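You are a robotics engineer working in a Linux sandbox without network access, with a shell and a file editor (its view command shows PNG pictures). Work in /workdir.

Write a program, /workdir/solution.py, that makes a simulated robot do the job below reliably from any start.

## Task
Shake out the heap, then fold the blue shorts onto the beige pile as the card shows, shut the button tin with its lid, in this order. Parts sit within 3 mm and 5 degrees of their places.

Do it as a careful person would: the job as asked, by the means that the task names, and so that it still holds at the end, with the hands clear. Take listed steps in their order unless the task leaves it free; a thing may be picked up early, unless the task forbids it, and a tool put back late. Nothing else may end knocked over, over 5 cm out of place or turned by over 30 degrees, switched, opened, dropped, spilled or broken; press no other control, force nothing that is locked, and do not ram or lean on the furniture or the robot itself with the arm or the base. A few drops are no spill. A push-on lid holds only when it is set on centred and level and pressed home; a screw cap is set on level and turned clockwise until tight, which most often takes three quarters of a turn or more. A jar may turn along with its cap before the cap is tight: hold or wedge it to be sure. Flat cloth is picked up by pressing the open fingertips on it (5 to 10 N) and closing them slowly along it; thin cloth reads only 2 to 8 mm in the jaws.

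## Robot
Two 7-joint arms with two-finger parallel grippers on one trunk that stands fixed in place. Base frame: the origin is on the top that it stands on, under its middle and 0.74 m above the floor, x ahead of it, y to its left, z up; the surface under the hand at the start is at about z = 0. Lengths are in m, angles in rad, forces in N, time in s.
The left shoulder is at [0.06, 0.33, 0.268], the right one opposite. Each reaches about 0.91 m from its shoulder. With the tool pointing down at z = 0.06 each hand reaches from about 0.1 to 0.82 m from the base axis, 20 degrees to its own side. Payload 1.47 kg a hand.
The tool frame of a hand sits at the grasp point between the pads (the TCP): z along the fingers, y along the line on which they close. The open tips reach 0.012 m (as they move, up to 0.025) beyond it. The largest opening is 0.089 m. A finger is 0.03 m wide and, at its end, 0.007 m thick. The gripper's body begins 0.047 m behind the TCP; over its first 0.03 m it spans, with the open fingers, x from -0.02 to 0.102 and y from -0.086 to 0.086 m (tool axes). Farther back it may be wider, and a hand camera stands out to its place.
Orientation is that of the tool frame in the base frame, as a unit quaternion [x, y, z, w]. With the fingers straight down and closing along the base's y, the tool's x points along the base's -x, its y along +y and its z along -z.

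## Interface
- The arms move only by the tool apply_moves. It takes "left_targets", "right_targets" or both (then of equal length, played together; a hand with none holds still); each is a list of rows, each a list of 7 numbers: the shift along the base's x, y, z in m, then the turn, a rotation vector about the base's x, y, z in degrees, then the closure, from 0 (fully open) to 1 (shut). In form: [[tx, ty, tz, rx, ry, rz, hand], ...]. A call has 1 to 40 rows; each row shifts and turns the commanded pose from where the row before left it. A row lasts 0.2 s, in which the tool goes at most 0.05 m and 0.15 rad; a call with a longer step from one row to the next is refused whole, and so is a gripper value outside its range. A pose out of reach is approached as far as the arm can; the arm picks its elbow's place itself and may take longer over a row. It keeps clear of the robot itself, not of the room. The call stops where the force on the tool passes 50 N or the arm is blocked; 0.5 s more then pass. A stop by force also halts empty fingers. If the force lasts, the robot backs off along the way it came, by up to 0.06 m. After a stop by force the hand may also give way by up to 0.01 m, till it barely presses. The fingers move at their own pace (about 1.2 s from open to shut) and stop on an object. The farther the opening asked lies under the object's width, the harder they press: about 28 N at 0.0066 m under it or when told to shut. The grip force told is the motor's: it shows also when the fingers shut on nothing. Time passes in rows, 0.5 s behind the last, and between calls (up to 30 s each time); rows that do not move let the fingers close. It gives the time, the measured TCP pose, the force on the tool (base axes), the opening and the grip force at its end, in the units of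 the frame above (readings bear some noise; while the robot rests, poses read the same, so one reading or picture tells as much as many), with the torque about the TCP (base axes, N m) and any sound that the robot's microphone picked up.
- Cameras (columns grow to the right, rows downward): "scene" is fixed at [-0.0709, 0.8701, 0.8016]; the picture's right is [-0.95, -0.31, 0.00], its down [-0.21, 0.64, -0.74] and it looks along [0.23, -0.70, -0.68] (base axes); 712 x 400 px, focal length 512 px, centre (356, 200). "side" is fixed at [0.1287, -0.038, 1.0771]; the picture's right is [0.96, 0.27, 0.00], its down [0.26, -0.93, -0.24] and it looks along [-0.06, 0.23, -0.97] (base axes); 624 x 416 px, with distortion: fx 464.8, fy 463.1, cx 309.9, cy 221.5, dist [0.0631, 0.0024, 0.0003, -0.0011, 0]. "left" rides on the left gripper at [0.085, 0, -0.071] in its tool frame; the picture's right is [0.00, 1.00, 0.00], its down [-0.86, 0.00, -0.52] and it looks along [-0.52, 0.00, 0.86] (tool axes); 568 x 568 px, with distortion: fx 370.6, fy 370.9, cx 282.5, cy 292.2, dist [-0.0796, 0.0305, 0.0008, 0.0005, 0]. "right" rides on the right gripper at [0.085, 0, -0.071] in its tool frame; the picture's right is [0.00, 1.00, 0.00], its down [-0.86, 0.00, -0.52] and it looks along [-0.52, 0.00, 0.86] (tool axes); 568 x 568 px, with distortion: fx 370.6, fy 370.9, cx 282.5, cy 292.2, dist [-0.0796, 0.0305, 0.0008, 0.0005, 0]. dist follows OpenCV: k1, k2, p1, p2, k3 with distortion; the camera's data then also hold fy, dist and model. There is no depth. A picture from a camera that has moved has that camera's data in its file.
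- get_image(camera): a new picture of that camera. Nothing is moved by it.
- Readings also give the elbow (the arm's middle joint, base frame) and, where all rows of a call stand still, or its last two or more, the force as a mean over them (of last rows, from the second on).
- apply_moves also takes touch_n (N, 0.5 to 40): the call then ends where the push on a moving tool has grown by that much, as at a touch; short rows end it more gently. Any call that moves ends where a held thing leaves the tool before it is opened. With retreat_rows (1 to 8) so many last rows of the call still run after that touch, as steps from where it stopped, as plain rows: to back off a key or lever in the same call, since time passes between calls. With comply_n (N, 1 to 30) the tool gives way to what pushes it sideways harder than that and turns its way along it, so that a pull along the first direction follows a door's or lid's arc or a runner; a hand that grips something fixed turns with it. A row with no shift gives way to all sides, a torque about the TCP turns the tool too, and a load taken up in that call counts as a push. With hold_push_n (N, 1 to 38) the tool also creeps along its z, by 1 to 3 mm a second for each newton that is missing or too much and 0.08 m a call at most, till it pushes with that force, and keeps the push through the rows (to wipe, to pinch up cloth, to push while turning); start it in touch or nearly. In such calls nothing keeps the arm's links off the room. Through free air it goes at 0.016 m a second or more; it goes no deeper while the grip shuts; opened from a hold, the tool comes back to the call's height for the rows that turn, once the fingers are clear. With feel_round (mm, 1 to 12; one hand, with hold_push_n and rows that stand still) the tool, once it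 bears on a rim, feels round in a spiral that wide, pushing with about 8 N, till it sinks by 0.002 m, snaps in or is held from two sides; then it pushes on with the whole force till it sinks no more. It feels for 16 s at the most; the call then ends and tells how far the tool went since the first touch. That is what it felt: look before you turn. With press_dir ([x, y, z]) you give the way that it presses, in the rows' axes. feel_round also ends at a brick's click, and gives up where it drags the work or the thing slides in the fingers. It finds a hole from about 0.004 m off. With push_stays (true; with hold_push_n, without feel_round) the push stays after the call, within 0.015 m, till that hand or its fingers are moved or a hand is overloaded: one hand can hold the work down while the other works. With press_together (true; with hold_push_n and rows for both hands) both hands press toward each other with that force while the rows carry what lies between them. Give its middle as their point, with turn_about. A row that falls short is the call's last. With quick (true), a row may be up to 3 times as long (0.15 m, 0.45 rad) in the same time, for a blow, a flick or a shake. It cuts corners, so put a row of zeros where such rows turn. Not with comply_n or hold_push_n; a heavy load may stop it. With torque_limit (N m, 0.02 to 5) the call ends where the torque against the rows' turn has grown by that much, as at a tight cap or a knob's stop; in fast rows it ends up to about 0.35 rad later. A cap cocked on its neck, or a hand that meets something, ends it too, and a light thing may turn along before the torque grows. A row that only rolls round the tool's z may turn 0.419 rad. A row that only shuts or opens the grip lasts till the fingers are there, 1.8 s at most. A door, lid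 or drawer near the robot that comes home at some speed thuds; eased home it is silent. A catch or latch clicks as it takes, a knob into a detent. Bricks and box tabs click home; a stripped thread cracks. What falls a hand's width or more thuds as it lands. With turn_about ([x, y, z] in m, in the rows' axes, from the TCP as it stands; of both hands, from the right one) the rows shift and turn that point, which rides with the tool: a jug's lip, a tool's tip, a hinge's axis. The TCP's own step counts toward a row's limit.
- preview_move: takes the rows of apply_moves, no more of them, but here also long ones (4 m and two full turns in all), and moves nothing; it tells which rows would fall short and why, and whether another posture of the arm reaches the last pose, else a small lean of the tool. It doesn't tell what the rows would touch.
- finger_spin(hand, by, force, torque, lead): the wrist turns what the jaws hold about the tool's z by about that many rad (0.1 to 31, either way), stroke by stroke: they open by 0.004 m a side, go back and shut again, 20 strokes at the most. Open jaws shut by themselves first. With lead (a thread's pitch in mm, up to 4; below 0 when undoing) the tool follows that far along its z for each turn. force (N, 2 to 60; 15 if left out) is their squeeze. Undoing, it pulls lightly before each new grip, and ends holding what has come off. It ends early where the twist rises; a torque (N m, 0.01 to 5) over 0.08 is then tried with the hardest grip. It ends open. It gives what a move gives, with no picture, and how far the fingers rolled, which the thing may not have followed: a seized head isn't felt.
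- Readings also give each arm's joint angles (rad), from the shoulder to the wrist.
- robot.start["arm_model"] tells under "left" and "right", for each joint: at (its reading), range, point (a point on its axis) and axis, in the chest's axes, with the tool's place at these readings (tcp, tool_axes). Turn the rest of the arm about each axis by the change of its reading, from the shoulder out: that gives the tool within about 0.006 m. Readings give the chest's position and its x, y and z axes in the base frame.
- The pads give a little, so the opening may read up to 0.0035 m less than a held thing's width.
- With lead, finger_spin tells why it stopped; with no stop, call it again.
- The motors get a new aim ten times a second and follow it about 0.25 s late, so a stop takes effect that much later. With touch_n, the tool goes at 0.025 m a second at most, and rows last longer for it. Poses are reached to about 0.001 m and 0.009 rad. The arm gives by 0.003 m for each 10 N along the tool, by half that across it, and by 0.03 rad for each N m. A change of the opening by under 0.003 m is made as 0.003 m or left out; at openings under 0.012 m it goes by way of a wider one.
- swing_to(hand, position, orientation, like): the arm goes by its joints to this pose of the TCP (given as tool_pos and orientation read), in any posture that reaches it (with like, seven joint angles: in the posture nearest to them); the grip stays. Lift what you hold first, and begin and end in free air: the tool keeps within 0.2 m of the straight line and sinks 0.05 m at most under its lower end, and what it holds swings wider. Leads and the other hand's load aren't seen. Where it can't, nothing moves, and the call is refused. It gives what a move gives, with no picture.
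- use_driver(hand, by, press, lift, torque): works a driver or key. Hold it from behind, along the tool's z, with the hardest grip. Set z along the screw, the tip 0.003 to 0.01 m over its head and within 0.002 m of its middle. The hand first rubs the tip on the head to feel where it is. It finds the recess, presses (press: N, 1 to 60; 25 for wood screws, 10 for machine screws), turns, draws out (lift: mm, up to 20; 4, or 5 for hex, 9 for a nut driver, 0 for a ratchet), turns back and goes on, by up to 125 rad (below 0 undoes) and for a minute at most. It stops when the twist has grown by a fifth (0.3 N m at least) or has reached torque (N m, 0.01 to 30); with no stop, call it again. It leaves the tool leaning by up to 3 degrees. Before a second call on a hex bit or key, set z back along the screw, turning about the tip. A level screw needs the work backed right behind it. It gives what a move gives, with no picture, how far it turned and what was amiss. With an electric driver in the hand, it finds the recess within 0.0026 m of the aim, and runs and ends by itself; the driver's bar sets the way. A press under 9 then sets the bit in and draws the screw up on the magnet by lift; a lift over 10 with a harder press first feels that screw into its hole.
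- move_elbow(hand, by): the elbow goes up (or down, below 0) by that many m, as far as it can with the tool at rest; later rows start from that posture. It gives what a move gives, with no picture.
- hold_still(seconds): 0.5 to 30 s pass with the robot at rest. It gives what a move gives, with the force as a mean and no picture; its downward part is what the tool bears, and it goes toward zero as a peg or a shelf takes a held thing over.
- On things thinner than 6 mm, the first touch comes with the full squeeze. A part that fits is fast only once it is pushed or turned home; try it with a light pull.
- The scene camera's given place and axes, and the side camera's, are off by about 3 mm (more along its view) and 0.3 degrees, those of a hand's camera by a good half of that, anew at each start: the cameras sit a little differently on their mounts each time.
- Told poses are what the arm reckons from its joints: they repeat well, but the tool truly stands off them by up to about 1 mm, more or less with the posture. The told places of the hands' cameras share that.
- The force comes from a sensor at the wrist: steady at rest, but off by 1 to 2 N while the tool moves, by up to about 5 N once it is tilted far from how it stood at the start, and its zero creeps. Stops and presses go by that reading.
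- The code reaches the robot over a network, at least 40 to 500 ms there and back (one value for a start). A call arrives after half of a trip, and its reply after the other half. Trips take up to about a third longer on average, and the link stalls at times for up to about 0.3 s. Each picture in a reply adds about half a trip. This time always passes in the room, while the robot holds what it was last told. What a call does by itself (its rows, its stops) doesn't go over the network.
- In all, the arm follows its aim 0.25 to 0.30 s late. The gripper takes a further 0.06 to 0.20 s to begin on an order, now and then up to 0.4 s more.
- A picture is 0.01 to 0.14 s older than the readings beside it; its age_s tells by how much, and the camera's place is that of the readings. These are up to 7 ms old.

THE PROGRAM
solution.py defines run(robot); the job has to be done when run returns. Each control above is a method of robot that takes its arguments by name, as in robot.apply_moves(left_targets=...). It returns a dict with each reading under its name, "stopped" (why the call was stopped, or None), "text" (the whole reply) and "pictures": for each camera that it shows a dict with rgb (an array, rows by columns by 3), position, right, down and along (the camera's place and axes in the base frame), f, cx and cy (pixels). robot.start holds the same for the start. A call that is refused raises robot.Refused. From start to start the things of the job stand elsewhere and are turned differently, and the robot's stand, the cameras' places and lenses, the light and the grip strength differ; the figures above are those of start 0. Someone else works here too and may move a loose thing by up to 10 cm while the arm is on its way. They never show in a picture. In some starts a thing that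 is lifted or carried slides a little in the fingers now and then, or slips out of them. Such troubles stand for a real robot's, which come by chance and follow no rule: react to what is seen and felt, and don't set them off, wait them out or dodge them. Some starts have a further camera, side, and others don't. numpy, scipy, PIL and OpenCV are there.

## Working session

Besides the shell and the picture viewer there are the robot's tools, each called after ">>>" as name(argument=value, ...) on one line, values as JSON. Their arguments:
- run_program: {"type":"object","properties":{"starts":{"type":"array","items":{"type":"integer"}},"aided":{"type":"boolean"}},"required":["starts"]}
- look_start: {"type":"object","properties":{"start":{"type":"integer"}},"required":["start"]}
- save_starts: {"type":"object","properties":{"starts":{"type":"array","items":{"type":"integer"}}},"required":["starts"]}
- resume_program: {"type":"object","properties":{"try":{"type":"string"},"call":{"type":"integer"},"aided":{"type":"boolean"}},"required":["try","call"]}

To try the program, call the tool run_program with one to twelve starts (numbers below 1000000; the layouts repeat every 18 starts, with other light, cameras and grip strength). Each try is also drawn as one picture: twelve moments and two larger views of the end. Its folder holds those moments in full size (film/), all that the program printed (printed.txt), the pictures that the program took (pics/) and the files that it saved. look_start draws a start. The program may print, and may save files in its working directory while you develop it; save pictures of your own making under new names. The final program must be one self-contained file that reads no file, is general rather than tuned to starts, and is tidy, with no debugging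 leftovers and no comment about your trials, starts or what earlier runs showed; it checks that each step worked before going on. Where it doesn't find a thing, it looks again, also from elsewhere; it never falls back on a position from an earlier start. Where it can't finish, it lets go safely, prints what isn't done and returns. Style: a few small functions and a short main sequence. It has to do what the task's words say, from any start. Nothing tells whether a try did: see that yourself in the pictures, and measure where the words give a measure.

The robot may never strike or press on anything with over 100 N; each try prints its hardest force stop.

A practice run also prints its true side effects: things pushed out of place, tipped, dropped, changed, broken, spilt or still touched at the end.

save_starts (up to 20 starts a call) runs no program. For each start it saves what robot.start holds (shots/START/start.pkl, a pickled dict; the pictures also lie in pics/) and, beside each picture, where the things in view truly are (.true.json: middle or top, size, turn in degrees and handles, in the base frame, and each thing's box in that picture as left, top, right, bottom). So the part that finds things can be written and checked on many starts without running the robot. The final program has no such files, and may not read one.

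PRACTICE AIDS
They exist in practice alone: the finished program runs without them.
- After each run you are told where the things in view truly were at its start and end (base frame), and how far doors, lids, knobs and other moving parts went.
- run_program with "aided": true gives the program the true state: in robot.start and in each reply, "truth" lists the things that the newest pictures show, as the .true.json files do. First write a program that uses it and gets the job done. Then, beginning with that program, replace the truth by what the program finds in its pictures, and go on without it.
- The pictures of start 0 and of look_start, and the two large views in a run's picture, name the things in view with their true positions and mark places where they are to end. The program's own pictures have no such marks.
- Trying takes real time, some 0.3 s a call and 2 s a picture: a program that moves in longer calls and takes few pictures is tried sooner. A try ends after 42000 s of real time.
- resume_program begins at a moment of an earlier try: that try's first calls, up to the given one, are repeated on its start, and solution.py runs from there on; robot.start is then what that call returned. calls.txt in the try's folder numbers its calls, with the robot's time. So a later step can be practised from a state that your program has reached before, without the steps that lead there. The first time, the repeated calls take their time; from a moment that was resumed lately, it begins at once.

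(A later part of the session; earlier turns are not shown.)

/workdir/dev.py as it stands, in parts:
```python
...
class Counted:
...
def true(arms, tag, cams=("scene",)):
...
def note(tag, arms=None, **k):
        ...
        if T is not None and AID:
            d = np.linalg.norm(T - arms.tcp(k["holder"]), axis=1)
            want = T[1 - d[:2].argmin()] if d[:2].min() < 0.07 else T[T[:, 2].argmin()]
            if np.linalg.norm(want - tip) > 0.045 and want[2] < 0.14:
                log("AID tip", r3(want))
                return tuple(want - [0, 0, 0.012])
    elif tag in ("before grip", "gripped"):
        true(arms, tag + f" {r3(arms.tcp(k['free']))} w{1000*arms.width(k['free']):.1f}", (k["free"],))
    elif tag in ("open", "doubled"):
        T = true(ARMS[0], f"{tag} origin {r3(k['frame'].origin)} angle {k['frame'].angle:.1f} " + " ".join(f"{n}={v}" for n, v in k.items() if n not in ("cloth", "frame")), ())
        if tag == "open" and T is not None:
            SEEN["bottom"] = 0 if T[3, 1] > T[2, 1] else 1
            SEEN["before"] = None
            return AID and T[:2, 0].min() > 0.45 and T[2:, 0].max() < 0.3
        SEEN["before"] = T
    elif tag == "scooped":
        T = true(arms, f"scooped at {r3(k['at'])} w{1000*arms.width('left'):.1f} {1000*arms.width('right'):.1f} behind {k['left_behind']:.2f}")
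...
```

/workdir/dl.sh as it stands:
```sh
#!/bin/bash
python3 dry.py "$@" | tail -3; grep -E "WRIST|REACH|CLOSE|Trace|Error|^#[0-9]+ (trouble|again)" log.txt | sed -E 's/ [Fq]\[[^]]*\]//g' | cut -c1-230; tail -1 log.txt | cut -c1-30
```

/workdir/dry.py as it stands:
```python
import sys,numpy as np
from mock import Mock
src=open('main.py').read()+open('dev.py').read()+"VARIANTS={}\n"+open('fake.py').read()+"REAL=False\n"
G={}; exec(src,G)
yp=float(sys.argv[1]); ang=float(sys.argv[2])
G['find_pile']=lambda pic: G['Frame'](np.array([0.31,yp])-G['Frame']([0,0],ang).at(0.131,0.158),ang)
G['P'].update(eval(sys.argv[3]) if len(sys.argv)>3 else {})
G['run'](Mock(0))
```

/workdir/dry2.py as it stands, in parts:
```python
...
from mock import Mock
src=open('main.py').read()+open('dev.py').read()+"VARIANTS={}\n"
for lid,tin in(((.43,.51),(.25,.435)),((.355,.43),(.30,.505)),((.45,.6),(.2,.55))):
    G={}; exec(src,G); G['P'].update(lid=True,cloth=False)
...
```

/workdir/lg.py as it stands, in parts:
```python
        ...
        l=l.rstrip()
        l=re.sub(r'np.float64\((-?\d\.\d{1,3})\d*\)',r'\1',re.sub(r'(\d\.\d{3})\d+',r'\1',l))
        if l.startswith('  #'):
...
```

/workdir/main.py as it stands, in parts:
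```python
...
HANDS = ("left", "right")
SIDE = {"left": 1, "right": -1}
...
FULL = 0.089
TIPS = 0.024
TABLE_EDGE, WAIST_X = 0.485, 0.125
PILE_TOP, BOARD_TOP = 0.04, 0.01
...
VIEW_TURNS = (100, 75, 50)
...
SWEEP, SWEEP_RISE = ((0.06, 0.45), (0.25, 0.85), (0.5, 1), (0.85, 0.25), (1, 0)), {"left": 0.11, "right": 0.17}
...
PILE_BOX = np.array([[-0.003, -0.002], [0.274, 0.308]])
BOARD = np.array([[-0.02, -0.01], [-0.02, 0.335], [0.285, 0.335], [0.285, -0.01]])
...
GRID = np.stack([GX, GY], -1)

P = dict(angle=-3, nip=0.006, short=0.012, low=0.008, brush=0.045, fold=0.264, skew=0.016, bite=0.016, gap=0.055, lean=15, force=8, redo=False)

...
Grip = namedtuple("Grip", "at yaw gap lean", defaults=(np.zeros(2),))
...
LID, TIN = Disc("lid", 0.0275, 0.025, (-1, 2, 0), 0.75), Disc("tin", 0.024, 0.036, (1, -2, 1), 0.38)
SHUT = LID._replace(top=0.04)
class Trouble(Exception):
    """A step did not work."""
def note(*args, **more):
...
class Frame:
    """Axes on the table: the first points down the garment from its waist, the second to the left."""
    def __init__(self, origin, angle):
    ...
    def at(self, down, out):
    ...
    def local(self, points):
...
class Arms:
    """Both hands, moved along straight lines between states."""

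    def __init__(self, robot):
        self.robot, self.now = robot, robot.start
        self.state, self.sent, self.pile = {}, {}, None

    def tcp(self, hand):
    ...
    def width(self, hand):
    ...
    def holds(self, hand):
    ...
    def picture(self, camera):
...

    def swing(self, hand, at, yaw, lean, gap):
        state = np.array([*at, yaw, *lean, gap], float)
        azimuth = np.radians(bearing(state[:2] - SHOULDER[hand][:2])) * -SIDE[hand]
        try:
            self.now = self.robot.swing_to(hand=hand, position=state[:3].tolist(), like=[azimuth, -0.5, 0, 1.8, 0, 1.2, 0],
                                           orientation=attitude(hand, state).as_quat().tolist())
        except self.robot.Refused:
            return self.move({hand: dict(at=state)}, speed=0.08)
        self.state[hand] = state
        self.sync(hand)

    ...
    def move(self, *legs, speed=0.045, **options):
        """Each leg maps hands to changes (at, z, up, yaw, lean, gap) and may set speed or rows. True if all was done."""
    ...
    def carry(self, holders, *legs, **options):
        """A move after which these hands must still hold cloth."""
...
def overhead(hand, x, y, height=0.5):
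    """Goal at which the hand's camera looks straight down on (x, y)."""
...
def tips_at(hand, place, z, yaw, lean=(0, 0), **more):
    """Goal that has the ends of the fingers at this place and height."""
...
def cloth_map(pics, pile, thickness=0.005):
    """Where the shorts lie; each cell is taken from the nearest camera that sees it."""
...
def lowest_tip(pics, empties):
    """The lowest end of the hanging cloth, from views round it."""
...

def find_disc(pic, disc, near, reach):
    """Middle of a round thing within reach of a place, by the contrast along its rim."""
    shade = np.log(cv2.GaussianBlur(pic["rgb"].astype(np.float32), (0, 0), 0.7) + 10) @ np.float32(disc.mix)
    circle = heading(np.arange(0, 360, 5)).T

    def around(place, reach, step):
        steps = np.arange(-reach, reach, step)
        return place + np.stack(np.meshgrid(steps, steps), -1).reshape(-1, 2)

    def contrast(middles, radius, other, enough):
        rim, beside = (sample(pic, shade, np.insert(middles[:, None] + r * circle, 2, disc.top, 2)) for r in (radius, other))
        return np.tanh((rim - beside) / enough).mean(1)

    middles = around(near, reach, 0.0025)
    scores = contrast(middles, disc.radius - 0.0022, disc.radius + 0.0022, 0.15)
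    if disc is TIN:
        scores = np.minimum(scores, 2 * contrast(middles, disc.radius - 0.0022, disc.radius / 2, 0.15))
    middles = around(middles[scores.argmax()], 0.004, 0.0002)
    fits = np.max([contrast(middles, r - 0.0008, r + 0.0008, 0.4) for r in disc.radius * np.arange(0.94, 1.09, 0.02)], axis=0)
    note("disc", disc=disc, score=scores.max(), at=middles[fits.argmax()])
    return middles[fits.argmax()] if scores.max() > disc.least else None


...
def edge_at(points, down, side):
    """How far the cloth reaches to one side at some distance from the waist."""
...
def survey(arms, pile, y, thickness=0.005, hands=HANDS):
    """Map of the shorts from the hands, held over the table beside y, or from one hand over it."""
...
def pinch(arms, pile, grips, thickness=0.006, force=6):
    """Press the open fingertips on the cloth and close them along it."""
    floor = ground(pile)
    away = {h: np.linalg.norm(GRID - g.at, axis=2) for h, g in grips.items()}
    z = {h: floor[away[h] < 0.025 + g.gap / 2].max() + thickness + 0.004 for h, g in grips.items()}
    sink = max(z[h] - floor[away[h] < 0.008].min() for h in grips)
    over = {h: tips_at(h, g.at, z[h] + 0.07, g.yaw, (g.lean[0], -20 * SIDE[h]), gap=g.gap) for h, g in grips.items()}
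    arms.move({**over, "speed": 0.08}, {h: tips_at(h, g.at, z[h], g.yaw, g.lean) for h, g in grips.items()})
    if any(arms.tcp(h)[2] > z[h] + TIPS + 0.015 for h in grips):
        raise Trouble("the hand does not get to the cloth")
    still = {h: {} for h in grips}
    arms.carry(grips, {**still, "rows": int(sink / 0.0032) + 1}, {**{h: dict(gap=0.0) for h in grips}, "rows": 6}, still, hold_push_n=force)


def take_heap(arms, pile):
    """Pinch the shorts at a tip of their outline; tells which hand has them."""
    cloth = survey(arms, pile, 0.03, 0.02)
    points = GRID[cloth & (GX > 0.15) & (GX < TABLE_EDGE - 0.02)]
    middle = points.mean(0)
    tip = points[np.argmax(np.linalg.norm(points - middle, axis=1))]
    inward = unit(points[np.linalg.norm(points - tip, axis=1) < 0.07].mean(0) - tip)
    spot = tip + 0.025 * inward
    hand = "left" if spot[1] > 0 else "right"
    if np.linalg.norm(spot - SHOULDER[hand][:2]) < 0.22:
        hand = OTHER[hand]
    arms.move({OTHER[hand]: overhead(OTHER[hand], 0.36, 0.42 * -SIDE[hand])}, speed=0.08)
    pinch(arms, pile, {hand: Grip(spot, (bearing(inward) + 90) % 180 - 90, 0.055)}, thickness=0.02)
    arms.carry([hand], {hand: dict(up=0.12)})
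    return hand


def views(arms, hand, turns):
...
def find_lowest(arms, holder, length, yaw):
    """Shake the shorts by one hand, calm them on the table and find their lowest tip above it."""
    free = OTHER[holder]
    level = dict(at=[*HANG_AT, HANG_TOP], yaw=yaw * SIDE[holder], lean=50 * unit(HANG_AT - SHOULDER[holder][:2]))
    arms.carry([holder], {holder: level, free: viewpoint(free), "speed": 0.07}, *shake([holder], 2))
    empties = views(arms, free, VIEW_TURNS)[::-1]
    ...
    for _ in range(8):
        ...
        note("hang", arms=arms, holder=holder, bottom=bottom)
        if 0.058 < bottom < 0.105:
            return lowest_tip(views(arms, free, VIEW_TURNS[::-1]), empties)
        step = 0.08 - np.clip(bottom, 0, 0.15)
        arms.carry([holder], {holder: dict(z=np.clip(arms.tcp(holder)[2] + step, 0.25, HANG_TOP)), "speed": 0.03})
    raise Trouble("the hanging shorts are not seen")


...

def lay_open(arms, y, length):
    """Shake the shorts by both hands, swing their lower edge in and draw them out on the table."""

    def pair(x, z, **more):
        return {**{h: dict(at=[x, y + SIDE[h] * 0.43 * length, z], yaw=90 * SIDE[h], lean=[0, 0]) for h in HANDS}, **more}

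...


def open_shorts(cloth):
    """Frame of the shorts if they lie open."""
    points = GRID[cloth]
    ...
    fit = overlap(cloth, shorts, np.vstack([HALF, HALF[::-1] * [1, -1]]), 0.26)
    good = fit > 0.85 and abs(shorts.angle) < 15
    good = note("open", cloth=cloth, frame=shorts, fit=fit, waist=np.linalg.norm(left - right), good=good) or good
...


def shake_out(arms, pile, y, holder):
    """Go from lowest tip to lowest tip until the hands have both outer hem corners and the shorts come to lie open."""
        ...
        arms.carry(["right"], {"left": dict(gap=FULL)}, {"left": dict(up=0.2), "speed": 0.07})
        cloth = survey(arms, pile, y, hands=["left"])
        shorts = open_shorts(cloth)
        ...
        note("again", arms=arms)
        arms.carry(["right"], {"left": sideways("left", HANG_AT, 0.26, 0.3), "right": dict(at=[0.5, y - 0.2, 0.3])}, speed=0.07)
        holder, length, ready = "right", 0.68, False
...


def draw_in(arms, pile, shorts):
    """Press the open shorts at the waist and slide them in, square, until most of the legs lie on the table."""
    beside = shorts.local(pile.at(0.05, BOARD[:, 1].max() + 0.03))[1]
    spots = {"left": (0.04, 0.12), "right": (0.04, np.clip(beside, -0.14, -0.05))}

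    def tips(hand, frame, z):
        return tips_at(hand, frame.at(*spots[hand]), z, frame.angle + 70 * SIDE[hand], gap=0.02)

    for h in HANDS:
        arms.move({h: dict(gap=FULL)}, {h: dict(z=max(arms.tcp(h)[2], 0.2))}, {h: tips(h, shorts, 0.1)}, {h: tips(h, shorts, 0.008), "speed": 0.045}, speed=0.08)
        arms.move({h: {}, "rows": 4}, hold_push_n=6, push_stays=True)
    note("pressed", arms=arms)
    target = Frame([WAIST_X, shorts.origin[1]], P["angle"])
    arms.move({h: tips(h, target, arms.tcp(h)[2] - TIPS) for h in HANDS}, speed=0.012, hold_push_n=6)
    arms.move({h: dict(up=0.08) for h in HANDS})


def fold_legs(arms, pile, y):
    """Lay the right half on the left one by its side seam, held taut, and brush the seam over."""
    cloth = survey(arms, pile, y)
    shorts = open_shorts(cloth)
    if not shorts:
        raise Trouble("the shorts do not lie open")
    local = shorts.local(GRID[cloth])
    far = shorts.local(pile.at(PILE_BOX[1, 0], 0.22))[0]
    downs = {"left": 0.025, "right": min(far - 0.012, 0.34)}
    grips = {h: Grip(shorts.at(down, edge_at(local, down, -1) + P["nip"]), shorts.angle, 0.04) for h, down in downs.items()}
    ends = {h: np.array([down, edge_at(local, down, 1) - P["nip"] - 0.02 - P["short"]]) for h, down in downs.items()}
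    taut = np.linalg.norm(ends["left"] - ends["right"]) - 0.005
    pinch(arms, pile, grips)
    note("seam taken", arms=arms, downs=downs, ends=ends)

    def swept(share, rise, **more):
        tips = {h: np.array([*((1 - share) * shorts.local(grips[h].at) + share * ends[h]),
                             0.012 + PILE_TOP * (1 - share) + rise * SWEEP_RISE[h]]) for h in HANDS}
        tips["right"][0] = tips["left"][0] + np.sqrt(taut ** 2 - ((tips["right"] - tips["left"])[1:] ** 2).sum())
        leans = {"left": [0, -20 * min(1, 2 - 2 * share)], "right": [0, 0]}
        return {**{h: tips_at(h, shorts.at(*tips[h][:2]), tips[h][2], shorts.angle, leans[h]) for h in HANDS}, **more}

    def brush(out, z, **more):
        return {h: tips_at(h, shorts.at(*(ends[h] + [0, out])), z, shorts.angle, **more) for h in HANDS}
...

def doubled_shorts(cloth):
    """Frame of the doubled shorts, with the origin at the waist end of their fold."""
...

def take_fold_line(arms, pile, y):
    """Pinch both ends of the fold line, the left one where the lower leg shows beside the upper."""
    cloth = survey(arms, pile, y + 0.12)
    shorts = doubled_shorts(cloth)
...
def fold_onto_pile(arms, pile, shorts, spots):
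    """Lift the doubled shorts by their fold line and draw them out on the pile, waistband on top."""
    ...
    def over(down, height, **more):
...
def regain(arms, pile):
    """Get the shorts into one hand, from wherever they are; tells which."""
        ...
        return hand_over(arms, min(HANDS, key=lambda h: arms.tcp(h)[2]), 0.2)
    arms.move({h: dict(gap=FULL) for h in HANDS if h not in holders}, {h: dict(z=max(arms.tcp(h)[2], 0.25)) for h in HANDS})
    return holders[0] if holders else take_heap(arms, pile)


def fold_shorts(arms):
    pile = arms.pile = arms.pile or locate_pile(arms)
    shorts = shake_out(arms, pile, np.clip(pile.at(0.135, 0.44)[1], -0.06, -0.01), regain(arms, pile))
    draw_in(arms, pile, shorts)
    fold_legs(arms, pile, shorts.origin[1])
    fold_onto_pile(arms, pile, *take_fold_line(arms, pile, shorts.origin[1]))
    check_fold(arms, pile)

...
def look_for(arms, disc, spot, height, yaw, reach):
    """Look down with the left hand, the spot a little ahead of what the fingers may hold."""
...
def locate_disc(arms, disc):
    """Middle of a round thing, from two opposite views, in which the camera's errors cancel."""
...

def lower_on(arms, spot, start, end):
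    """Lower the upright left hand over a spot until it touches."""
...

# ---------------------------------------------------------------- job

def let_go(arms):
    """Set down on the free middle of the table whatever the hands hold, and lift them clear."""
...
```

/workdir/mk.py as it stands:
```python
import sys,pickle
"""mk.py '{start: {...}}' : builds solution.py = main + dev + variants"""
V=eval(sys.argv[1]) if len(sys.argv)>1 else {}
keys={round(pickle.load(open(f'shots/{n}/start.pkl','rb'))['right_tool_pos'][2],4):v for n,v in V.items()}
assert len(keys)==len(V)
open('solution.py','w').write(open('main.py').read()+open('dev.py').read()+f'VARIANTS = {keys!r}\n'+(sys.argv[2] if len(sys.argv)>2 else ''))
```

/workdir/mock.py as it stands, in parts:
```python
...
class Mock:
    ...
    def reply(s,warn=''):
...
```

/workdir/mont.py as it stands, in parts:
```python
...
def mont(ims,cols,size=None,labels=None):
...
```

```bash
cd /workdir; cp main.py old/main022.py; python3 - <<'E'
s=open('main.py').read()
def rep(a,b,n=1):
    global s
    assert s.count(a)==n,(a,s.count(a))
    s=s.replace(a,b)
rep("TABLE_EDGE, WAIST_X = 0.485, 0.125","TABLE_EDGE, WAIST_X, MIDDLE_Y = 0.485, 0.118, -0.015")
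rep("P = dict(angle=-3, nip=0.006, short=0.012, low=0.008, brush=0.045,","P = dict(angle=-3, nip=0.006, short=0.012, high=0.016, low=0.014, brush=0.055,")
rep('''    def swing(self, hand, at, yaw, lean, gap):
        state = np.array([*at, yaw, *lean, gap], float)
''','''    def swing(self, hand, at, yaw, lean, gap):
        """Go to a state by the joints, into a posture with the elbow over the arm."""
        if self.tcp(hand)[2] < 0.18:
            self.move({hand: dict(z=0.2)})
        state = np.array([*at, yaw, *lean, gap], float)
''')
rep('''    def __init__(self, robot):
        self.robot, self.now = robot, robot.start
''','''    def __init__(self, robot):
        self.robot, self.now = robot, robot.start
''')
# pinch no longer judges the grip
rep('''    arms.carry(grips, {**still, "rows": int(sink / 0.0032) + 1}''','''    arms.move({**still, "rows": int(sink / 0.0032) + 1}''')
rep('''        if 0.058 < bottom < 0.105:
            return lowest_tip(views(arms, free, VIEW_TURNS[::-1]), empties)
        step = 0.08 - np.clip(bottom, 0, 0.15)
''','''        if 0.045 < bottom < 0.1:
            return lowest_tip(views(arms, free, VIEW_TURNS[::-1]), empties)
        step = 0.072 - np.clip(bottom, 0, 0.112)
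''')
rep("good = fit > 0.85 and abs(shorts.angle) < 15","good = fit > 0.85 and abs(shorts.angle) < 25")
a=s.index("def draw_in("); b=s.index("def doubled_shorts(")
s=s[:a]+'''def draw_in(arms, pile, shorts):
    """Press the open shorts at the waist and slide them in, square, until most of the legs lie on the table."""
    beside = shorts.local(pile.at(0.05, BOARD[:, 1].max() + 0.03))[1]
    spots = {"left": (0.04, 0.125), "right": (0.04, np.clip(beside, -0.09, -0.05))}

    def tips(hand, frame, z):
        return tips_at(hand, frame.at(*spots[hand]), z, frame.angle + 70 * SIDE[hand], gap=0.02)

    for h in HANDS:
        arms.move({h: dict(gap=FULL)})
        arms.swing(h, **tips(h, shorts, 0.15))
        arms.move({h: tips(h, shorts, 0.008)})
        arms.move({h: {}, "rows": 4}, hold_push_n=6, push_stays=True)
    note("pressed", arms=arms)
    target = Frame([WAIST_X, np.clip(shorts.origin[1], MIDDLE_Y - 0.01, MIDDLE_Y + 0.01)], P["angle"])
    arms.move({h: tips(h, target, arms.tcp(h)[2] - TIPS) for h in HANDS}, speed=0.012, hold_push_n=6)
    arms.move({h: dict(up=0.08) for h in HANDS})


def take_seam(arms, pile, shorts, cloth, downs):
    """Pinch and lift the right side seam; a hand that loses it looks again and takes a little more."""
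    spots, empty = {}, HANDS
    for more in (0.0, 0.01, 0.02):
        for h in empty:
            if more:
                arms.move({h: overhead(h, *spots[h], 0.32)}, speed=0.08)
                cloth = cloth_map([arms.picture(h)], pile)
            spots[h] = shorts.at(downs[h], edge_at(shorts.local(GRID[cloth]), downs[h], -1) + P["nip"] + more / 2)
        pinch(arms, pile, {h: Grip(spots[h], shorts.angle, 0.04 + more) for h in empty})
        note("nipped", arms=arms, more=more)
        arms.move({h: dict(up=0.06) for h in empty})
        note("seam lifted", arms=arms)
        empty = [h for h in HANDS if not arms.holds(h)]
        if not empty:
            return {h: shorts.local(spots[h]) for h in HANDS}
    raise Trouble("the side seam does not stay in the fingers")


def fold_legs(arms, pile):
    """Lay the right half on the left one by its side seam, held taut, and brush the seam over."""
    cloth = survey(arms, pile, MIDDLE_Y)
    shorts = open_shorts(cloth)
    if not shorts:
        raise Trouble("the shorts do not lie open")
    far = shorts.local(pile.at(PILE_BOX[1, 0], 0.22))[0]
    downs = {"left": 0.025, "right": min(far - 0.018, 0.335)}
    ends = {h: np.array([down, edge_at(shorts.local(GRID[cloth]), down, 1) - 0.026 - P["short"]]) for h, down in downs.items()}
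    taut = np.linalg.norm(ends["left"] - ends["right"]) - 0.005
    starts = take_seam(arms, pile, shorts, cloth, downs)
    note("seam taken", arms=arms, downs=downs, ends=ends)

    def swept(share, rise):
        tips = {h: np.array([*((1 - share) * starts[h] + share * ends[h]),
                             (PILE_TOP + 0.012) * (1 - share) + P["high"] * share + rise * SWEEP_RISE[h]]) for h in HANDS}
        tips["right"][0] = tips["left"][0] + np.sqrt(taut ** 2 - ((tips["right"] - tips["left"])[1:] ** 2).sum())
        leans = {"left": [-10 * share, -20 * min(1, 2 - 2 * share)], "right": [0, 0]}
        return {h: tips_at(h, shorts.at(*tips[h][:2]), tips[h][2], shorts.angle, leans[h]) for h in HANDS}

    def brush(out, z, lean):
        return {h: tips_at(h, shorts.at(*(ends[h] + [0, out])), z + 0.02 * np.radians(lean), shorts.angle, [0, lean]) for h in HANDS}

    arms.carry(HANDS, *[swept(*stage) for stage in SWEEP], speed=0.04)
    note("leg held", arms=arms)
    arms.move({h: dict(gap=0.025) for h in HANDS})
    note("opened", arms=arms)
    arms.move(brush(0.02, P["low"], 8), brush(P["brush"], P["low"], 15), speed=0.012)
    note("brushed", arms=arms)
    arms.move(brush(P["brush"], 0.1, 15))


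'''+s[b:]
rep('''def take_fold_line(arms, pile, y):''','''def take_fold_line(arms, pile):''')
rep("cloth = survey(arms, pile, y + 0.12)","cloth = survey(arms, pile, MIDDLE_Y + 0.12)")
rep('''    arms.move({h: dict(gap=FULL) for h in HANDS if h not in holders}, {h: dict(z=max(arms.tcp(h)[2], 0.25)) for h in HANDS})
    return holders[0] if holders else take_heap(arms, pile)
''','''    arms.move({h: dict(gap=FULL) for h in HANDS if h not in holders}, {h: dict(z=max(arms.tcp(h)[2], 0.25)) for h in HANDS})
    return holders[0] if holders else take_heap(arms, pile)
''')
rep('''    cloth = survey(arms, pile, 0.03, 0.02)
''','''    for h in HANDS:
        arms.swing(h, **overhead(h, 0.32, 0.03 + 0.17 * SIDE[h]))
    cloth = survey(arms, pile, 0.03, 0.02)
''')
rep('''    shorts = shake_out(arms, pile, np.clip(pile.at(0.135, 0.44)[1], -0.06, -0.01), regain(arms, pile))
    draw_in(arms, pile, shorts)
    fold_legs(arms, pile, shorts.origin[1])
    fold_onto_pile(arms, pile, *take_fold_line(arms, pile, shorts.origin[1]))
''','''    draw_in(arms, pile, shake_out(arms, pile, regain(arms, pile)))
    fold_legs(arms, pile)
    fold_onto_pile(arms, pile, *take_fold_line(arms, pile))
''')
rep("def lay_open(arms, y, length):","def lay_open(arms, length):")
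rep("at=[x, y + SIDE[h] * 0.43 * length, z]","at=[x, MIDDLE_Y + SIDE[h] * 0.43 * length, z]")
rep("def shake_out(arms, pile, y, holder):","def shake_out(arms, pile, holder):")
rep("lay_open(arms, y, length)","lay_open(arms, length)")
rep('''survey(arms, pile, y, hands=["left"])''','''survey(arms, pile, MIDDLE_Y, hands=["left"])''')
rep("dict(at=[0.5, y - 0.2, 0.3])","dict(at=[0.5, -0.22, 0.3])")
a=s.index("def lower_on("); b=s.index("# ---------------------------------------------------------------- job")
s=s[:a]+'''def lower_on(arms, spot, end):
    """Lower the upright left hand over a spot until it touches; tells how high it is then."""
    arms.move({"left": dict(z=max(arms.tcp("left")[2], 0.08))}, {"left": dict(at=[*spot, 0.08], yaw=30, lean=[0, 0])})
    arms.move({"left": dict(z=end)}, touch_n=3)
    return arms.tcp("left")[2]


def feel_top(arms, spot):
    arms.move({"left": dict(z=max(arms.tcp("left")[2], 0.09))}, {"left": dict(gap=0.02)})
    return lower_on(arms, spot, 0.03) - TIPS


def take_lid(arms, lid):
    top = feel_top(arms, lid)
    note("lid top", arms=arms, top=top, at=lid)
    if not 0.012 < top < 0.031:
        raise Trouble("the lid is not where it was seen")
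    arms.move({"left": dict(up=0.015)})
    arms.move({"left": dict(gap=0.075)}, {"left": dict(z=top + 0.008)}, {"left": dict(gap=0.0)})
    if abs(arms.width("left") - 2 * LID.radius) > 0.004:
        arms.move({"left": dict(gap=0.075)})
        raise Trouble("the lid is not in the fingers")


def shut_tin(arms):
    let_go(arms)
    tin, lid = locate_disc(arms, TIN), locate_disc(arms, LID)
    take_lid(arms, lid)
    seated = abs(lower_on(arms, tin, 0.04) - SHUT.top - 0.0085) < 0.0023 and arms.holds("left")
    note("lid set", arms=arms, at=tin)
    if not seated:
        lower_on(arms, lid, 0.022)
    arms.move({"left": dict(gap=0.075)})
    if not seated:
        raise Trouble("the lid does not go over the tin")
    feel_top(arms, tin)
    arms.move({"left": {}, "rows": 5}, hold_push_n=25)
    top = arms.tcp("left")[2] - TIPS
    note("lid pressed", arms=arms, top=top, at=tin)
    arms.move({"left": dict(z=0.12)})
    if abs(top - SHUT.top) > 0.004 or look_for(arms, SHUT, tin, 0.3, 30, 0.008) is None:
        raise Trouble("the lid does not sit on the tin")


'''+s[b:]
open('main.py','w').write(s)
d=open('dev.py').read()
d=d.replace('''    elif tag in ("open", "doubled"):''','''    elif tag in ("nipped", "seam lifted", "leg held", "opened", "brushed"):
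        true(arms, tag + f" w{1000*arms.width('left'):.1f} {1000*arms.width('right'):.1f} {k or ''}", ("left", "right"))
    elif tag in ("open", "doubled"):''')
open('dev.py','w').write(d)
E
cat fake.py; cat mock.py
```

```text
# ======== kinematic rehearsal: no cloth is touched
STAGE = {"n": 0}
_survey = survey


def survey(arms, pile, y, thickness=0.005, hands=HANDS):
    arms.move({h: overhead(h, 0.32, y + 0.17 * SIDE[h]) if len(hands) > 1 else overhead(h, 0.25, y, 0.56) for h in hands}, speed=0.08)
    STAGE["n"] += 1
    if STAGE["n"] == 1:
        return np.hypot(GX - 0.28, (GY - 0.08) * 0.8) < 0.1
    if STAGE["n"] == 2 and P.get("fail"):
        P["fail"] = 0; STAGE["n"] = 1
        return np.hypot(GX - 0.28, (GY - 0.08) * 0.8) < 0.1
    if STAGE["n"] == 2:
        return Frame([P.get("wx", 0.185), y + P.get("wy", 0.03)], P.get("wa", 0)).mask(np.vstack([HALF, HALF[::-1] * [1, -1]])) & (GX < 0.51)
    if STAGE["n"] == 3:
        return Frame([WAIST_X, y], P["angle"]).mask(np.vstack([HALF, HALF[::-1] * [1, -1]])) & (GX < 0.51)
    return Frame([WAIST_X, y - 0.12], P["angle"]).mask(HALF) & (GX < 0.51)


def lower_edge(pic, empty):
    return np.full(GX.shape, 0.08)


def lowest_tip(pics, empties):
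    return np.array([HANG_AT[0] + P.get("dx", 0), HANG_AT[1] + P.get("dy", 0), 0.08])


AID = False
CAP = 999
Arms.width = lambda self, hand: 0.003
_goal = Arms.goal


def goal(self, hand, **k):
    s = _goal(self, hand, **k)
    if REAL and s[1] > -0.15 and s[1] < 0.27 and 0.13 < s[0] < 0.45:
        s[2] = max(s[2], 0.17 if s[0] > 0.2 or s[1] > -0.1 else 0)
    return s


Arms.goal = goal
_move = Arms.move


def move(self, *legs, **k):
    k.pop("hold_push_n", None); k.pop("push_stays", None); k.pop("touch_n", None)
    return _move(self, *legs, **k)


Arms.move = move
REAL = True
_blue = blue


def blue(pic, least):
    return _blue(pic, least) * (least > -0.1)


def shut_tin(arms):
    pass
"""kinematic dry run: checks row limits, reach and joint ranges"""
import sys,pickle,json,runpy,numpy as np,cv2
from scipy.spatial.transform import Rotation as Rot
import kin
class Refused(Exception): pass
class Mock:
    Refused=Refused
    def __init__(s,n,truth=None):
        s.start=pickle.load(open(f'shots/{n}/start.pkl','rb')); s.n=n; s.t=0
        s.q={h:np.array(s.start[h+'_joint angles']) for h in('left','right')}
        s.p={h:np.array(s.start[h+'_tool_pos']) for h in s.q}; s.r={h:Rot.from_quat(s.start[h+'_orientation']) for h in s.q}; s.g={h:0 for h in s.q}
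        s.truth=truth; s.poly=np.array([[0.2,-0.05],[0.38,-0.08],[0.36,0.18],[0.22,0.2]])
    def reply(s,warn=''):
        d={'stopped':None,'text':warn,'time':s.t,'pictures':{}}
        for h in s.q:
            d.update({h+'_tool_pos':s.p[h].tolist(),h+'_orientation':s.r[h].as_quat().tolist(),h+'_gripper_width':max(0.089*(1-s.g[h]),0.004),h+'_ft_force':[0,0,0],h+'_joint angles':s.q[h].tolist()})
        return d
    def swing_to(s,hand,position,orientation,like):
        s.p[hand]=np.array(position); s.r[hand]=Rot.from_quat(orientation); s.q[hand],e=kin.ik(hand,s.p[hand],s.r[hand],like); s.t+=3.5
        return s.reply()
    def apply_moves(s,left_targets=None,right_targets=None,quick=False,**kw):
        warn={}; T={h:t for h,t in(('left',left_targets),('right',right_targets)) if t}
        n=len(next(iter(T.values()))); assert n<=40 and all(len(t)==n for t in T.values())
        assert not(quick and 'hold_push_n' in kw)
        for i in range(n):
            for h,t in T.items():
                r=np.array(t[i]); k=3 if quick else 1
                assert np.linalg.norm(r[:3])<=0.05*k+1e-9 and np.radians(np.linalg.norm(r[3:6]))<=0.15*k+1e-9 and 0<=r[6]<=1,r
                s.p[h]=s.p[h]+r[:3]; s.r[h]=Rot.from_rotvec(r[3:6],degrees=True)*s.r[h]; s.g[h]=r[6]
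                if np.abs(r[:6]).max()>1e-9:
                    q0=s.q[h].copy()
                    s.q[h],e=kin.ik(h,s.p[h],s.r[h],q0)
                    if s.q[h][5]<0.35: warn['w'+h]=f'WRIST {h} {s.q[h][5]:.2f} at {np.round(s.p[h],2)}'
                    if e>0.02: warn[h]=f'REACH {h} {e:.2f} at {np.round(s.p[h],2)} q{np.round(s.q[h],1)}'
            d=s.clear()
            if d[0]<0.0: warn['c']=f'CLOSE {d[0]:.3f} {d[1]}'
        s.t+=0.2*n+0.8
        return s.reply(' '.join(warn.values()))
    def balls(s,h):
        p,R,P=kin.fk(h,s.q[h],True); B=[]
        for a,b,r,nm in((P[0]-[0,0,0.25],P[1],0.065,'base'),(P[1],P[3],0.06,'upper'),(P[3],P[4],0.055,'fore'),(P[4],p-0.247*R[:,2],0.055,'wrist'),(p-0.247*R[:,2],p-0.07*R[:,2],0.045,'hand'),(p+R@[0.03,0,-0.08],p+R@[0.09,0,-0.07],0.02,'cam'),(p-0.05*R[:,2],p+0.015*R[:,2],0.02,'finger')):
            B+=[(a+(b-a)*t,r,nm) for t in np.linspace(0,1,5)]
        return B
    def clear(s):
        a,b=s.balls('left'),s.balls('right')
        D=np.linalg.norm(np.array([x[0] for x in a])[:,None]-np.array([x[0] for x in b])[None],axis=2)-np.array([x[1] for x in a])[:,None]-np.array([x[1] for x in b])[None]
        i,j=np.unravel_index(D.argmin(),D.shape); return D.min(),(a[i][2],b[j][2])
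    def get_image(s,camera):
        s.t+=0.35; p=dict(s.start['pictures'][camera])
        if camera in s.q:
            R=s.r[camera]; p.update(position=s.p[camera]+R.apply([0.085,0,-0.071]),right=R.apply([0,1,0]),down=R.apply([-0.857,0,-0.515]),along=R.apply([-0.515,0,0.857]))
            from lib import proj
            im=np.full((568,568,3),(160,90,40),np.uint8)
            o='left' if camera=='right' else 'right'
            P=np.c_[s.poly,np.zeros(len(s.poly))]
            if s.p[o][2]>0.65: P=s.p[o]+np.array([[0,0,0],[0.1,0,-0.3],[0,0,-0.6],[-0.1,0,-0.3]])
            cv2.fillPoly(im,[np.clip(proj(p,P),-2000,2000).astype(np.int32)],(90,105,130)); p['rgb']=im
        out={'pictures':{camera:p},'text':'taken','stopped':None}
        if s.truth: out['truth']=s.truth(s)
        return out
    def hold_still(s,seconds): s.t+=seconds; return s.reply()
    def move_elbow(s,hand,by): s.t+=1.5; return s.reply()
```

```bash
cd /workdir; for a in "-0.26 8" "-0.37 -8" "-0.31 0"; do ./dl.sh $a; done; ./dl.sh -0.3 0 "{'wy':-0.06,'wx':0.22,'wa':15}"; grep -A22 -E "^#[0-9]+ pressed" log.txt | sed -E 's/ F\[[^]]*\]//g; s/np.float64//g' | cut -c1-250
```

```text
finished
  #70 t108.7 r4 | l [0.133,-0.192,0.044] w3.0 | r [0.419,-0.285,0.074] w3.0 WRIST left 0.29 at [ 0.13 -0.18  0.11]
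  #79 t120.2 r4 | l [0.155,0.128,0.04] w3.0 | r [0.44,0.19,0.04] w3.0 WRIST left 0.34 at [ 0.14 -0.14  0.13]
  #113 t160.7 r6 | r [0.294,-0
finished
  #70 t108.9 r4 | l [0.133,-0.192,0.034] w3.0 | r [0.439,-0.29,0.074] w3.0 WRIST left 0.27 at [ 0.13 -0.18  0.1 ]
  #79 t119.8 r4 | l [0.155,0.128,0.04] w3.0 | r [0.46,0.193,0.04] w3.0 WRIST left 0.34 at [ 0.14 -0.14  0.13]
  #113 t160.9 r6 | r [0.292,-0
finished
  #70 t108.7 r4 | l [0.133,-0.192,0.044] w3.0 | r [0.433,-0.288,0.074] w3.0 WRIST left 0.29 at [ 0.13 -0.18  0.11]
  #79 t120.2 r4 | l [0.155,0.128,0.04] w3.0 | r [0.454,0.192,0.04] w3.0 WRIST left 0.34 at [ 0.14 -0.14  0.13]
  #113 t160.9 r6 | r [0.293,-0
finished
  #70 t109.5 r4 | l [0.133,-0.192,0.044] w3.0 | r [0.432,-0.288,0.074] w3.0 WRIST left 0.29 at [ 0.13 -0.18  0.11]
  #79 t121.0 r5 | l [0.155,0.128,0.04] w3.0 | r [0.453,0.192,0.04] w3.0 WRIST left 0.34 at [ 0.14 -0.14  0.13]
  #113 t161.7 r6 | r [0.293,-0
#66 pressed w3.0 3.0 
  #67 t103.7 r4 | l [0.164,0.098,0.032] w3.0 q[1.15,-0.26,0.0,3.01,0.0,0.4,2.32] | r [0.155,-0.077,0.032] w3.0 q[1.21,-0.2,0.01,2.95,0.0,0.39,2.48] 
  #68 t104.9 r4 | l [0.164,0.098,0.112] w3.0 q[1.15,-0.6,0.0,2.93,-0.0,0.81,2.32] | r [0.155,-0.077,0.112] w3.0 q[1.21,-0.53,0.0,2.89,0.0,0.78,2.48] 
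  #69 t106.9 r4 | l [0.286,0.166,0.395] w3.0 q[0.94,-1.08,-0.04,2.52,-0.35,1.26,0.64] | r [0.285,-0.194,0.395] w3.0 q[0.9,-1.15,-0.06,2.53,-0.37,1.31,0.62] 
#69 open origin [0.118,-0.015] angle -3.1 fit=0.9998245614035087 waist=0.37054014627297843 good=True
  #70 t109.5 r4 | l [0.133,-0.192,0.044] w3.0 q[1.43,0.46,-0.0,2.01,0.0,0.68,1.38] | r [0.432,-0.288,0.074] w3.0 q[0.1,-0.03,0.01,2.58,0.0,0.59,0.16] WRIST left 0.29 at [ 0.13 -0.18  0.11]
  #71 t113.1 r4 | l [0.133,-0.192,0.044] w3.0 q[1.43,0.46,-0.0,2.01,0.0,0.68,1.38] | r [0.432,-0.288,0.074] w3.0 q[0.1,-0.03,0.01,2.58,0.0,0.59,0.16] 
#73 nipped w3.0 3.0 {'more': 0.0}
  #74 t115.0 r4 | l [0.133,-0.192,0.104] w3.0 q[1.43,0.34,-0.0,1.98,0.0,0.82,1.38] | r [0.432,-0.288,0.134] w3.0 q[0.11,-0.18,0.0,2.52,0.0,0.79,0.17] 
#76 seam lifted w3.0 3.0 
#78 seam taken w3.0 3.0 downs={'left': 0.025,'right': (0.32854814408531036)} ends={'left': array([0.025     ,0.14436297]),'right': array([0.32854814,0.22472997])}
  #79 t121.0 r5 | l [0.155,0.128,0.04] w3.0 q[1.04,-0.36,-0.0,3.03,0.28,0.58,0.75] | r [0.453,0.192,0.04] w3.0 q[0.92,0.84,0.0,1.35,-0.0,0.95,0.98] WRIST left 0.34 at [ 0.14 -0.14  0.13]
#81 leg held w3.0 3.0 
  #82 t122.7 r5 | l [0.155,0.128,0.04] w3.0 q[1.04,-0.36,-0.0,3.03,0.28,0.58,0.75] | r [0.453,0.192,0.04] w3.0 q[0.92,0.84,0.0,1.35,-0.0,0.95,0.98] 
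#84 opened w3.0 3.0 
  #85 t125.2 r5 | l [0.154,0.177,0.042] w3.0 q[1.13,-0.44,0.0,3.05,-0.16,0.77,1.2] | r [0.461,0.24,0.042] w3.0 q[0.92,0.86,0.01,1.38,0.24,0.7,0.81] 
#87 brushed w3.0 3.0 
  #88 t127.1 r5 | l [0.154,0.177,0.128] w3.0 q[1.15,-0.75,0.0,2.93,-0.11,1.2,1.15] | r [0.461,0.24,0.128] w3.0 q[0.92,0.73,-0.0,1.34,0.21,0.87,0.85] 
  #89 t129.1 r5 | l [0.284,0.279,0.395] w3.0 q[0.62,-1.3,-0.08,2.57,-0.32,1.38,0.45] | r [0.287,-0.079,0.395] w3.0 q[1.01,-0.84,0.01,2.42,-0.33,1.13,0.7] 
#89 doubled origin [0.122,-0.015] angle -2.7 fit=0.9818393480791618
  #90 t132.1 r5 | l [0.412,0.216,0.037] w3.0 q[0.27,0.05,0.0,2.66,0.66,0.4,1.38] | r [0.386,-0.011,0.038] w3.0 q[0.79,0.29,-0.01,2.3,0.01,0.56,2.39] 
  #91 t135.3 r5 | l [0.412,0.216,0.037] w3.0 q[0.27,0.05,0.0,2.66,0.66,0.4,1.38] | r [0.386,-0.011,0.038] w3.0 q[0.79,0.29,-0.01,2.3,0.01,0.56,2.39] 
#93 hip taken w3.0 3.0 at=[0.41240892 0.21008183] slope=0.1932815039090415 seam=0.2546673555650827
```

```bash
cd /workdir; cat > /tmp/k.py <<'E'
def run(robot):
    robot = Counted(robot)
    arms = Arms(robot)
    arms.swing("right", **overhead("right", 0.32, -0.185))
    arms.swing("left", **overhead("left", 0.32, 0.155))
    def both(z, lean):
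        return {"left": tips_at("left", (0.128, -0.2), z, -3, (0, -lean), gap=0.04), "right": tips_at("right", (0.44, -0.29), z + 0.04, -3, (0, lean), gap=0.04)}
    arms.move({**both(0.09, 20), "speed": 0.08}, both(0.025, 0))
    for c in ("scene", "left"): arms.picture(c)
    arms.move({h: dict(up=0.06) for h in HANDS})
    arms.move({"left": tips_at("left", (0.135, -0.12), 0.13, -3, (-3, -20))})
    arms.move({"left": tips_at("left", (0.145, 0.14), 0.1, -3, (-10, 0))})
    arms.move({"left": tips_at("left", (0.145, 0.14), 0.05, -3, (-10, 0))})
    arms.move({"left": tips_at("left", (0.15, 0.2), 0.04, -3, (0, 15))})
    arms.swing("left", **tips_at("left", (0.2, 0.12), 0.15, 67, gap=0.02))
    arms.swing("right", **tips_at("right", (0.2, -0.11), 0.15, -73, gap=0.02))
    arms.move({"left": tips_at("left", (0.164, 0.1), 0.06, 67), "right": tips_at("right", (0.153, -0.115), 0.03, -73)})
    arms.picture("scene")
E
python3 mk.py "{}" "$(cat /tmp/k.py)"; python3 - <<'E'
import numpy as np
from mock import Mock
src=open('main.py').read()+open('dev.py').read()+"VARIANTS={}\n"
G={}; exec(src,G)
G['find_disc']=lambda pic,disc,near,reach: np.array([0.27,0.44]) if disc.name=='tin' or disc.top>0.03 else np.array([0.4,0.47])
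m=Mock(0); am=m.apply_moves
Z=iter([0.0497,0.056,0.034, 0.0497,0.0486,0.065])
def moves(**k):
    r=am(**k)
    if 'touch_n' in k:
        m.p['left'][2]=next(Z); r=m.reply(); r['stopped']='touch'
    if r['left_gripper_width']<0.01: r['left_gripper_width']=0.0545
    return r
m.apply_moves=moves
R=G['Counted'](m); arms=G['Arms'](R)
arms.swing("right", **G['overhead']("right", 0.36, -0.36, 0.465)); arms.swing("left", **G['overhead']("left", 0.32, 0.2))
print(G['attempt'](arms,G['shut_tin'],3,1e4))
E
sed -E 's/ [Fq]\[[^]]*\]//g' log.txt | cut -c1-120 | tail -48
```

```text
None
  #3 t8.2 r0 | l [0.285,0.208,0.395] w89.0 
  #4 t9.4 r0 | r [0.324,-0.358,0.36] w89.0 
  #5 t11.2 r0 | l [0.276,0.334,0.315] w89.0 
  #7 t14.3 r0 | l [0.258,0.509,0.145] w89.0 
  #9 t17.9 r1 | l [0.282,0.371,0.145] w89.0 
  #11 t19.6 r1 | l [0.276,0.334,0.315] w89.0 
  #13 t22.8 r1 | l [0.388,0.539,0.145] w89.0 
  #15 t26.4 r1 | l [0.412,0.401,0.145] w89.0 
  #17 t27.9 r1 | l [0.412,0.401,0.145] w20.0 
  #18 t30.9 r1 | l [0.4,0.47,0.08] w20.0 
  #19 t32.1 r1 | l [0.4,0.47,0.05] w20.0 OFF [0.0,0.0,0.02] 0.00 
#lid top z 0.0497 at [0.4  0.47] tin None lid None None
  #21 t33.5 r1 | l [0.4,0.47,0.065] w20.0 
  #22 t34.9 r1 | l [0.4,0.47,0.034] w54.5 
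  #23 t36.6 r1 | l [0.27,0.44,0.08] w54.5 
  #24 t37.6 r1 | l [0.27,0.44,0.056] w54.5 OFF [0.0,0.0,0.016] 0.00 
#lid set z 0.0560 at [0.27 0.44] tin None lid None None
  #26 t39.6 r1 | l [0.4,0.47,0.08] w54.5 
  #27 t40.8 r1 | l [0.4,0.47,0.034] w54.5 OFF [0.0,0.0,0.012] 0.00 
  #28 t41.8 r1 | l [0.4,0.47,0.034] w75.0 
#29 trouble the lid does not go over the tin
  #30 t44.2 r2 | l [0.4,0.47,0.25] w89.0 
  #31 t45.4 r2 | r [0.324,-0.358,0.36] w89.0 
  #32 t46.8 r2 | l [0.276,0.334,0.315] w89.0 
  #34 t49.9 r2 | l [0.258,0.509,0.145] w89.0 
  #36 t53.5 r2 | l [0.282,0.371,0.145] w89.0 
  #38 t55.2 r2 | l [0.276,0.334,0.315] w89.0 
  #40 t58.4 r2 | l [0.388,0.539,0.145] w89.0 
  #42 t61.9 r3 | l [0.412,0.401,0.145] w89.0 
  #44 t63.5 r3 | l [0.412,0.401,0.145] w20.0 
  #45 t66.5 r3 | l [0.4,0.47,0.08] w20.0 
  #46 t67.7 r3 | l [0.4,0.47,0.05] w20.0 OFF [0.0,0.0,0.02] 0.00 
#lid top z 0.0497 at [0.4  0.47] tin None lid None None
  #48 t69.0 r3 | l [0.4,0.47,0.065] w20.0 
  #49 t70.4 r3 | l [0.4,0.47,0.034] w54.5 
  #50 t72.2 r3 | l [0.27,0.44,0.08] w54.5 
  #51 t73.2 r3 | l [0.27,0.44,0.049] w54.5 OFF [0.0,0.0,0.009] 0.00 
#lid set z 0.0486 at [0.27 0.44] tin None lid None None
  #53 t74.6 r3 | l [0.27,0.44,0.049] w75.0 
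  #54 t75.8 r3 | l [0.27,0.44,0.09] w20.0 
  #55 t77.0 r3 | l [0.27,0.44,0.08] w20.0 
  #56 t78.2 r3 | l [0.27,0.44,0.065] w20.0 OFF [0.0,0.0,0.035] 0.00 
  #57 t80.0 r3 | l [0.27,0.44,0.065] w20.0 
#lid pressed z 0.0650 at [0.27 0.44] tin None lid None None
  #59 t81.5 r3 | l [0.27,0.44,0.12] w20.0 
  #60 t82.7 r3 | l [0.209,0.405,0.195] w20.0 
```

>>> run_program(starts=[10], aided=true)

```text
start 10: the program ran to its end; ended at 34 s after 16 calls; force stops 0; side effects: blue shorts is still touched; picture: runs/023_start10/film.png
truly, at the start (base frame, m): blue shorts middle [0.277, 0.072, 0.029], its own corners (two of the hem, then the upper outer ends) [[0.23, 0.101, 0.001], [0.251, 0.007, 0.001], [0.265, -0.029, 0.036], [0.233, 0.074, 0.003]], the middle of its top edge [0.295, -0.014, 0.042], 20% lying open; red button tin middle [0.292, 0.499, 0.018], turned 74.0 degrees; button tin lid middle [0.428, 0.5, 0.016], turned 100.0 degrees; red band t-shirt middle [0.023, 0.573, 0.037], its own corners (two of the hem, then the upper outer ends) [[-0.036, 0.547, 0.001], [0.015, 0.594, 0.001], [0.129, 0.561, 0.006], [0.049, 0.532, 0.001]], the middle of its top edge [0.035, 0.559, 0.076], 16% lying open
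truly, at the end (base frame, m): blue shorts middle [0.275, 0.072, 0.027], its own corners (two of the hem, then the upper outer ends) [[0.23, 0.101, 0.001], [0.251, 0.007, 0.001], [0.265, -0.029, 0.037], [0.234, 0.074, 0.004]], the middle of its top edge [0.289, -0.012, 0.043], 21% lying open; red button tin middle [0.292, 0.499, 0.018], turned 74.0 degrees; button tin lid middle [0.428, 0.5, 0.016], turned 100.0 degrees; linen board middle [0.314, -0.37, 0.004], turned 92.0 degrees; folded shorts middle [0.313, -0.368, 0.016], turned 91.0 degrees; folded shorts middle [0.319, -0.373, 0.032], turned 93.0 degrees; shorts folding card middle [-0.165, 0.054, 0.041], turned 87.0 degrees
```

```bash
cd /workdir; sed -E 's/ F\[[^]]*\]//g' runs/023_start10/log.txt | cut -c1-300; python3 - <<'E'
import glob,cv2
from lib import *
fs=sorted(f for f in glob.glob('runs/023_start10/pics/*scene.png'))[1:]
cv2.imwrite('v/a.png',mont([cv2.imread(f) for f in fs],2,None,fs))
E
```

```text
  #3 t11.4 r34 | l [0.128,-0.2,0.049] w39.9 q[1.17,0.48,0.29,1.97,-0.2,0.71,1.52] | r [0.44,-0.289,0.089] w39.9 q[1.5,-0.27,-1.42,2.53,-0.44,0.7,0.49]
  #6 t14.2 r45 | l [0.128,-0.2,0.109] w39.9 q[1.15,0.37,0.32,1.95,-0.15,0.85,1.49] | r [0.44,-0.289,0.15] w39.9 q[1.29,-0.44,-1.14,2.46,-0.51,0.94,0.56]
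  #7 t15.8 r49 | l [0.137,-0.111,0.153] w39.9 q[1.03,-0.15,0.36,2.55,0.42,0.42,0.98]
  #8 t18.0 r56 | l [0.149,0.14,0.123] w39.9 q[0.89,-0.77,0.1,2.97,0.26,1.05,0.77]
  #9 t19.4 r70 | l [0.149,0.14,0.074] w39.9 q[0.91,-0.6,0.12,3.04,0.3,0.81,0.74]
  #10 t21.0 r107 | l [0.151,0.194,0.064] w39.9 q[0.88,-0.66,0.32,3.09,0.1,0.93,0.98]
  #11 t22.8 r122 | l [0.15,0.194,0.2] w39.9 q[0.86,-0.97,0.23,2.81,0.05,1.5,0.91]
  #13 t26.8 r134 | r [0.439,-0.29,0.2] w39.9 q[1.23,-0.53,-1.01,2.38,-0.5,1.12,0.57]
  #15 t33.5 r173 | l [0.164,0.1,0.083] w19.9 q[0.18,-0.97,1.13,2.9,1.0,1.09,1.59] | r [0.153,-0.116,0.055] w19.9 q[0.6,-0.57,0.75,3.03,0.64,0.66,2.01]
```

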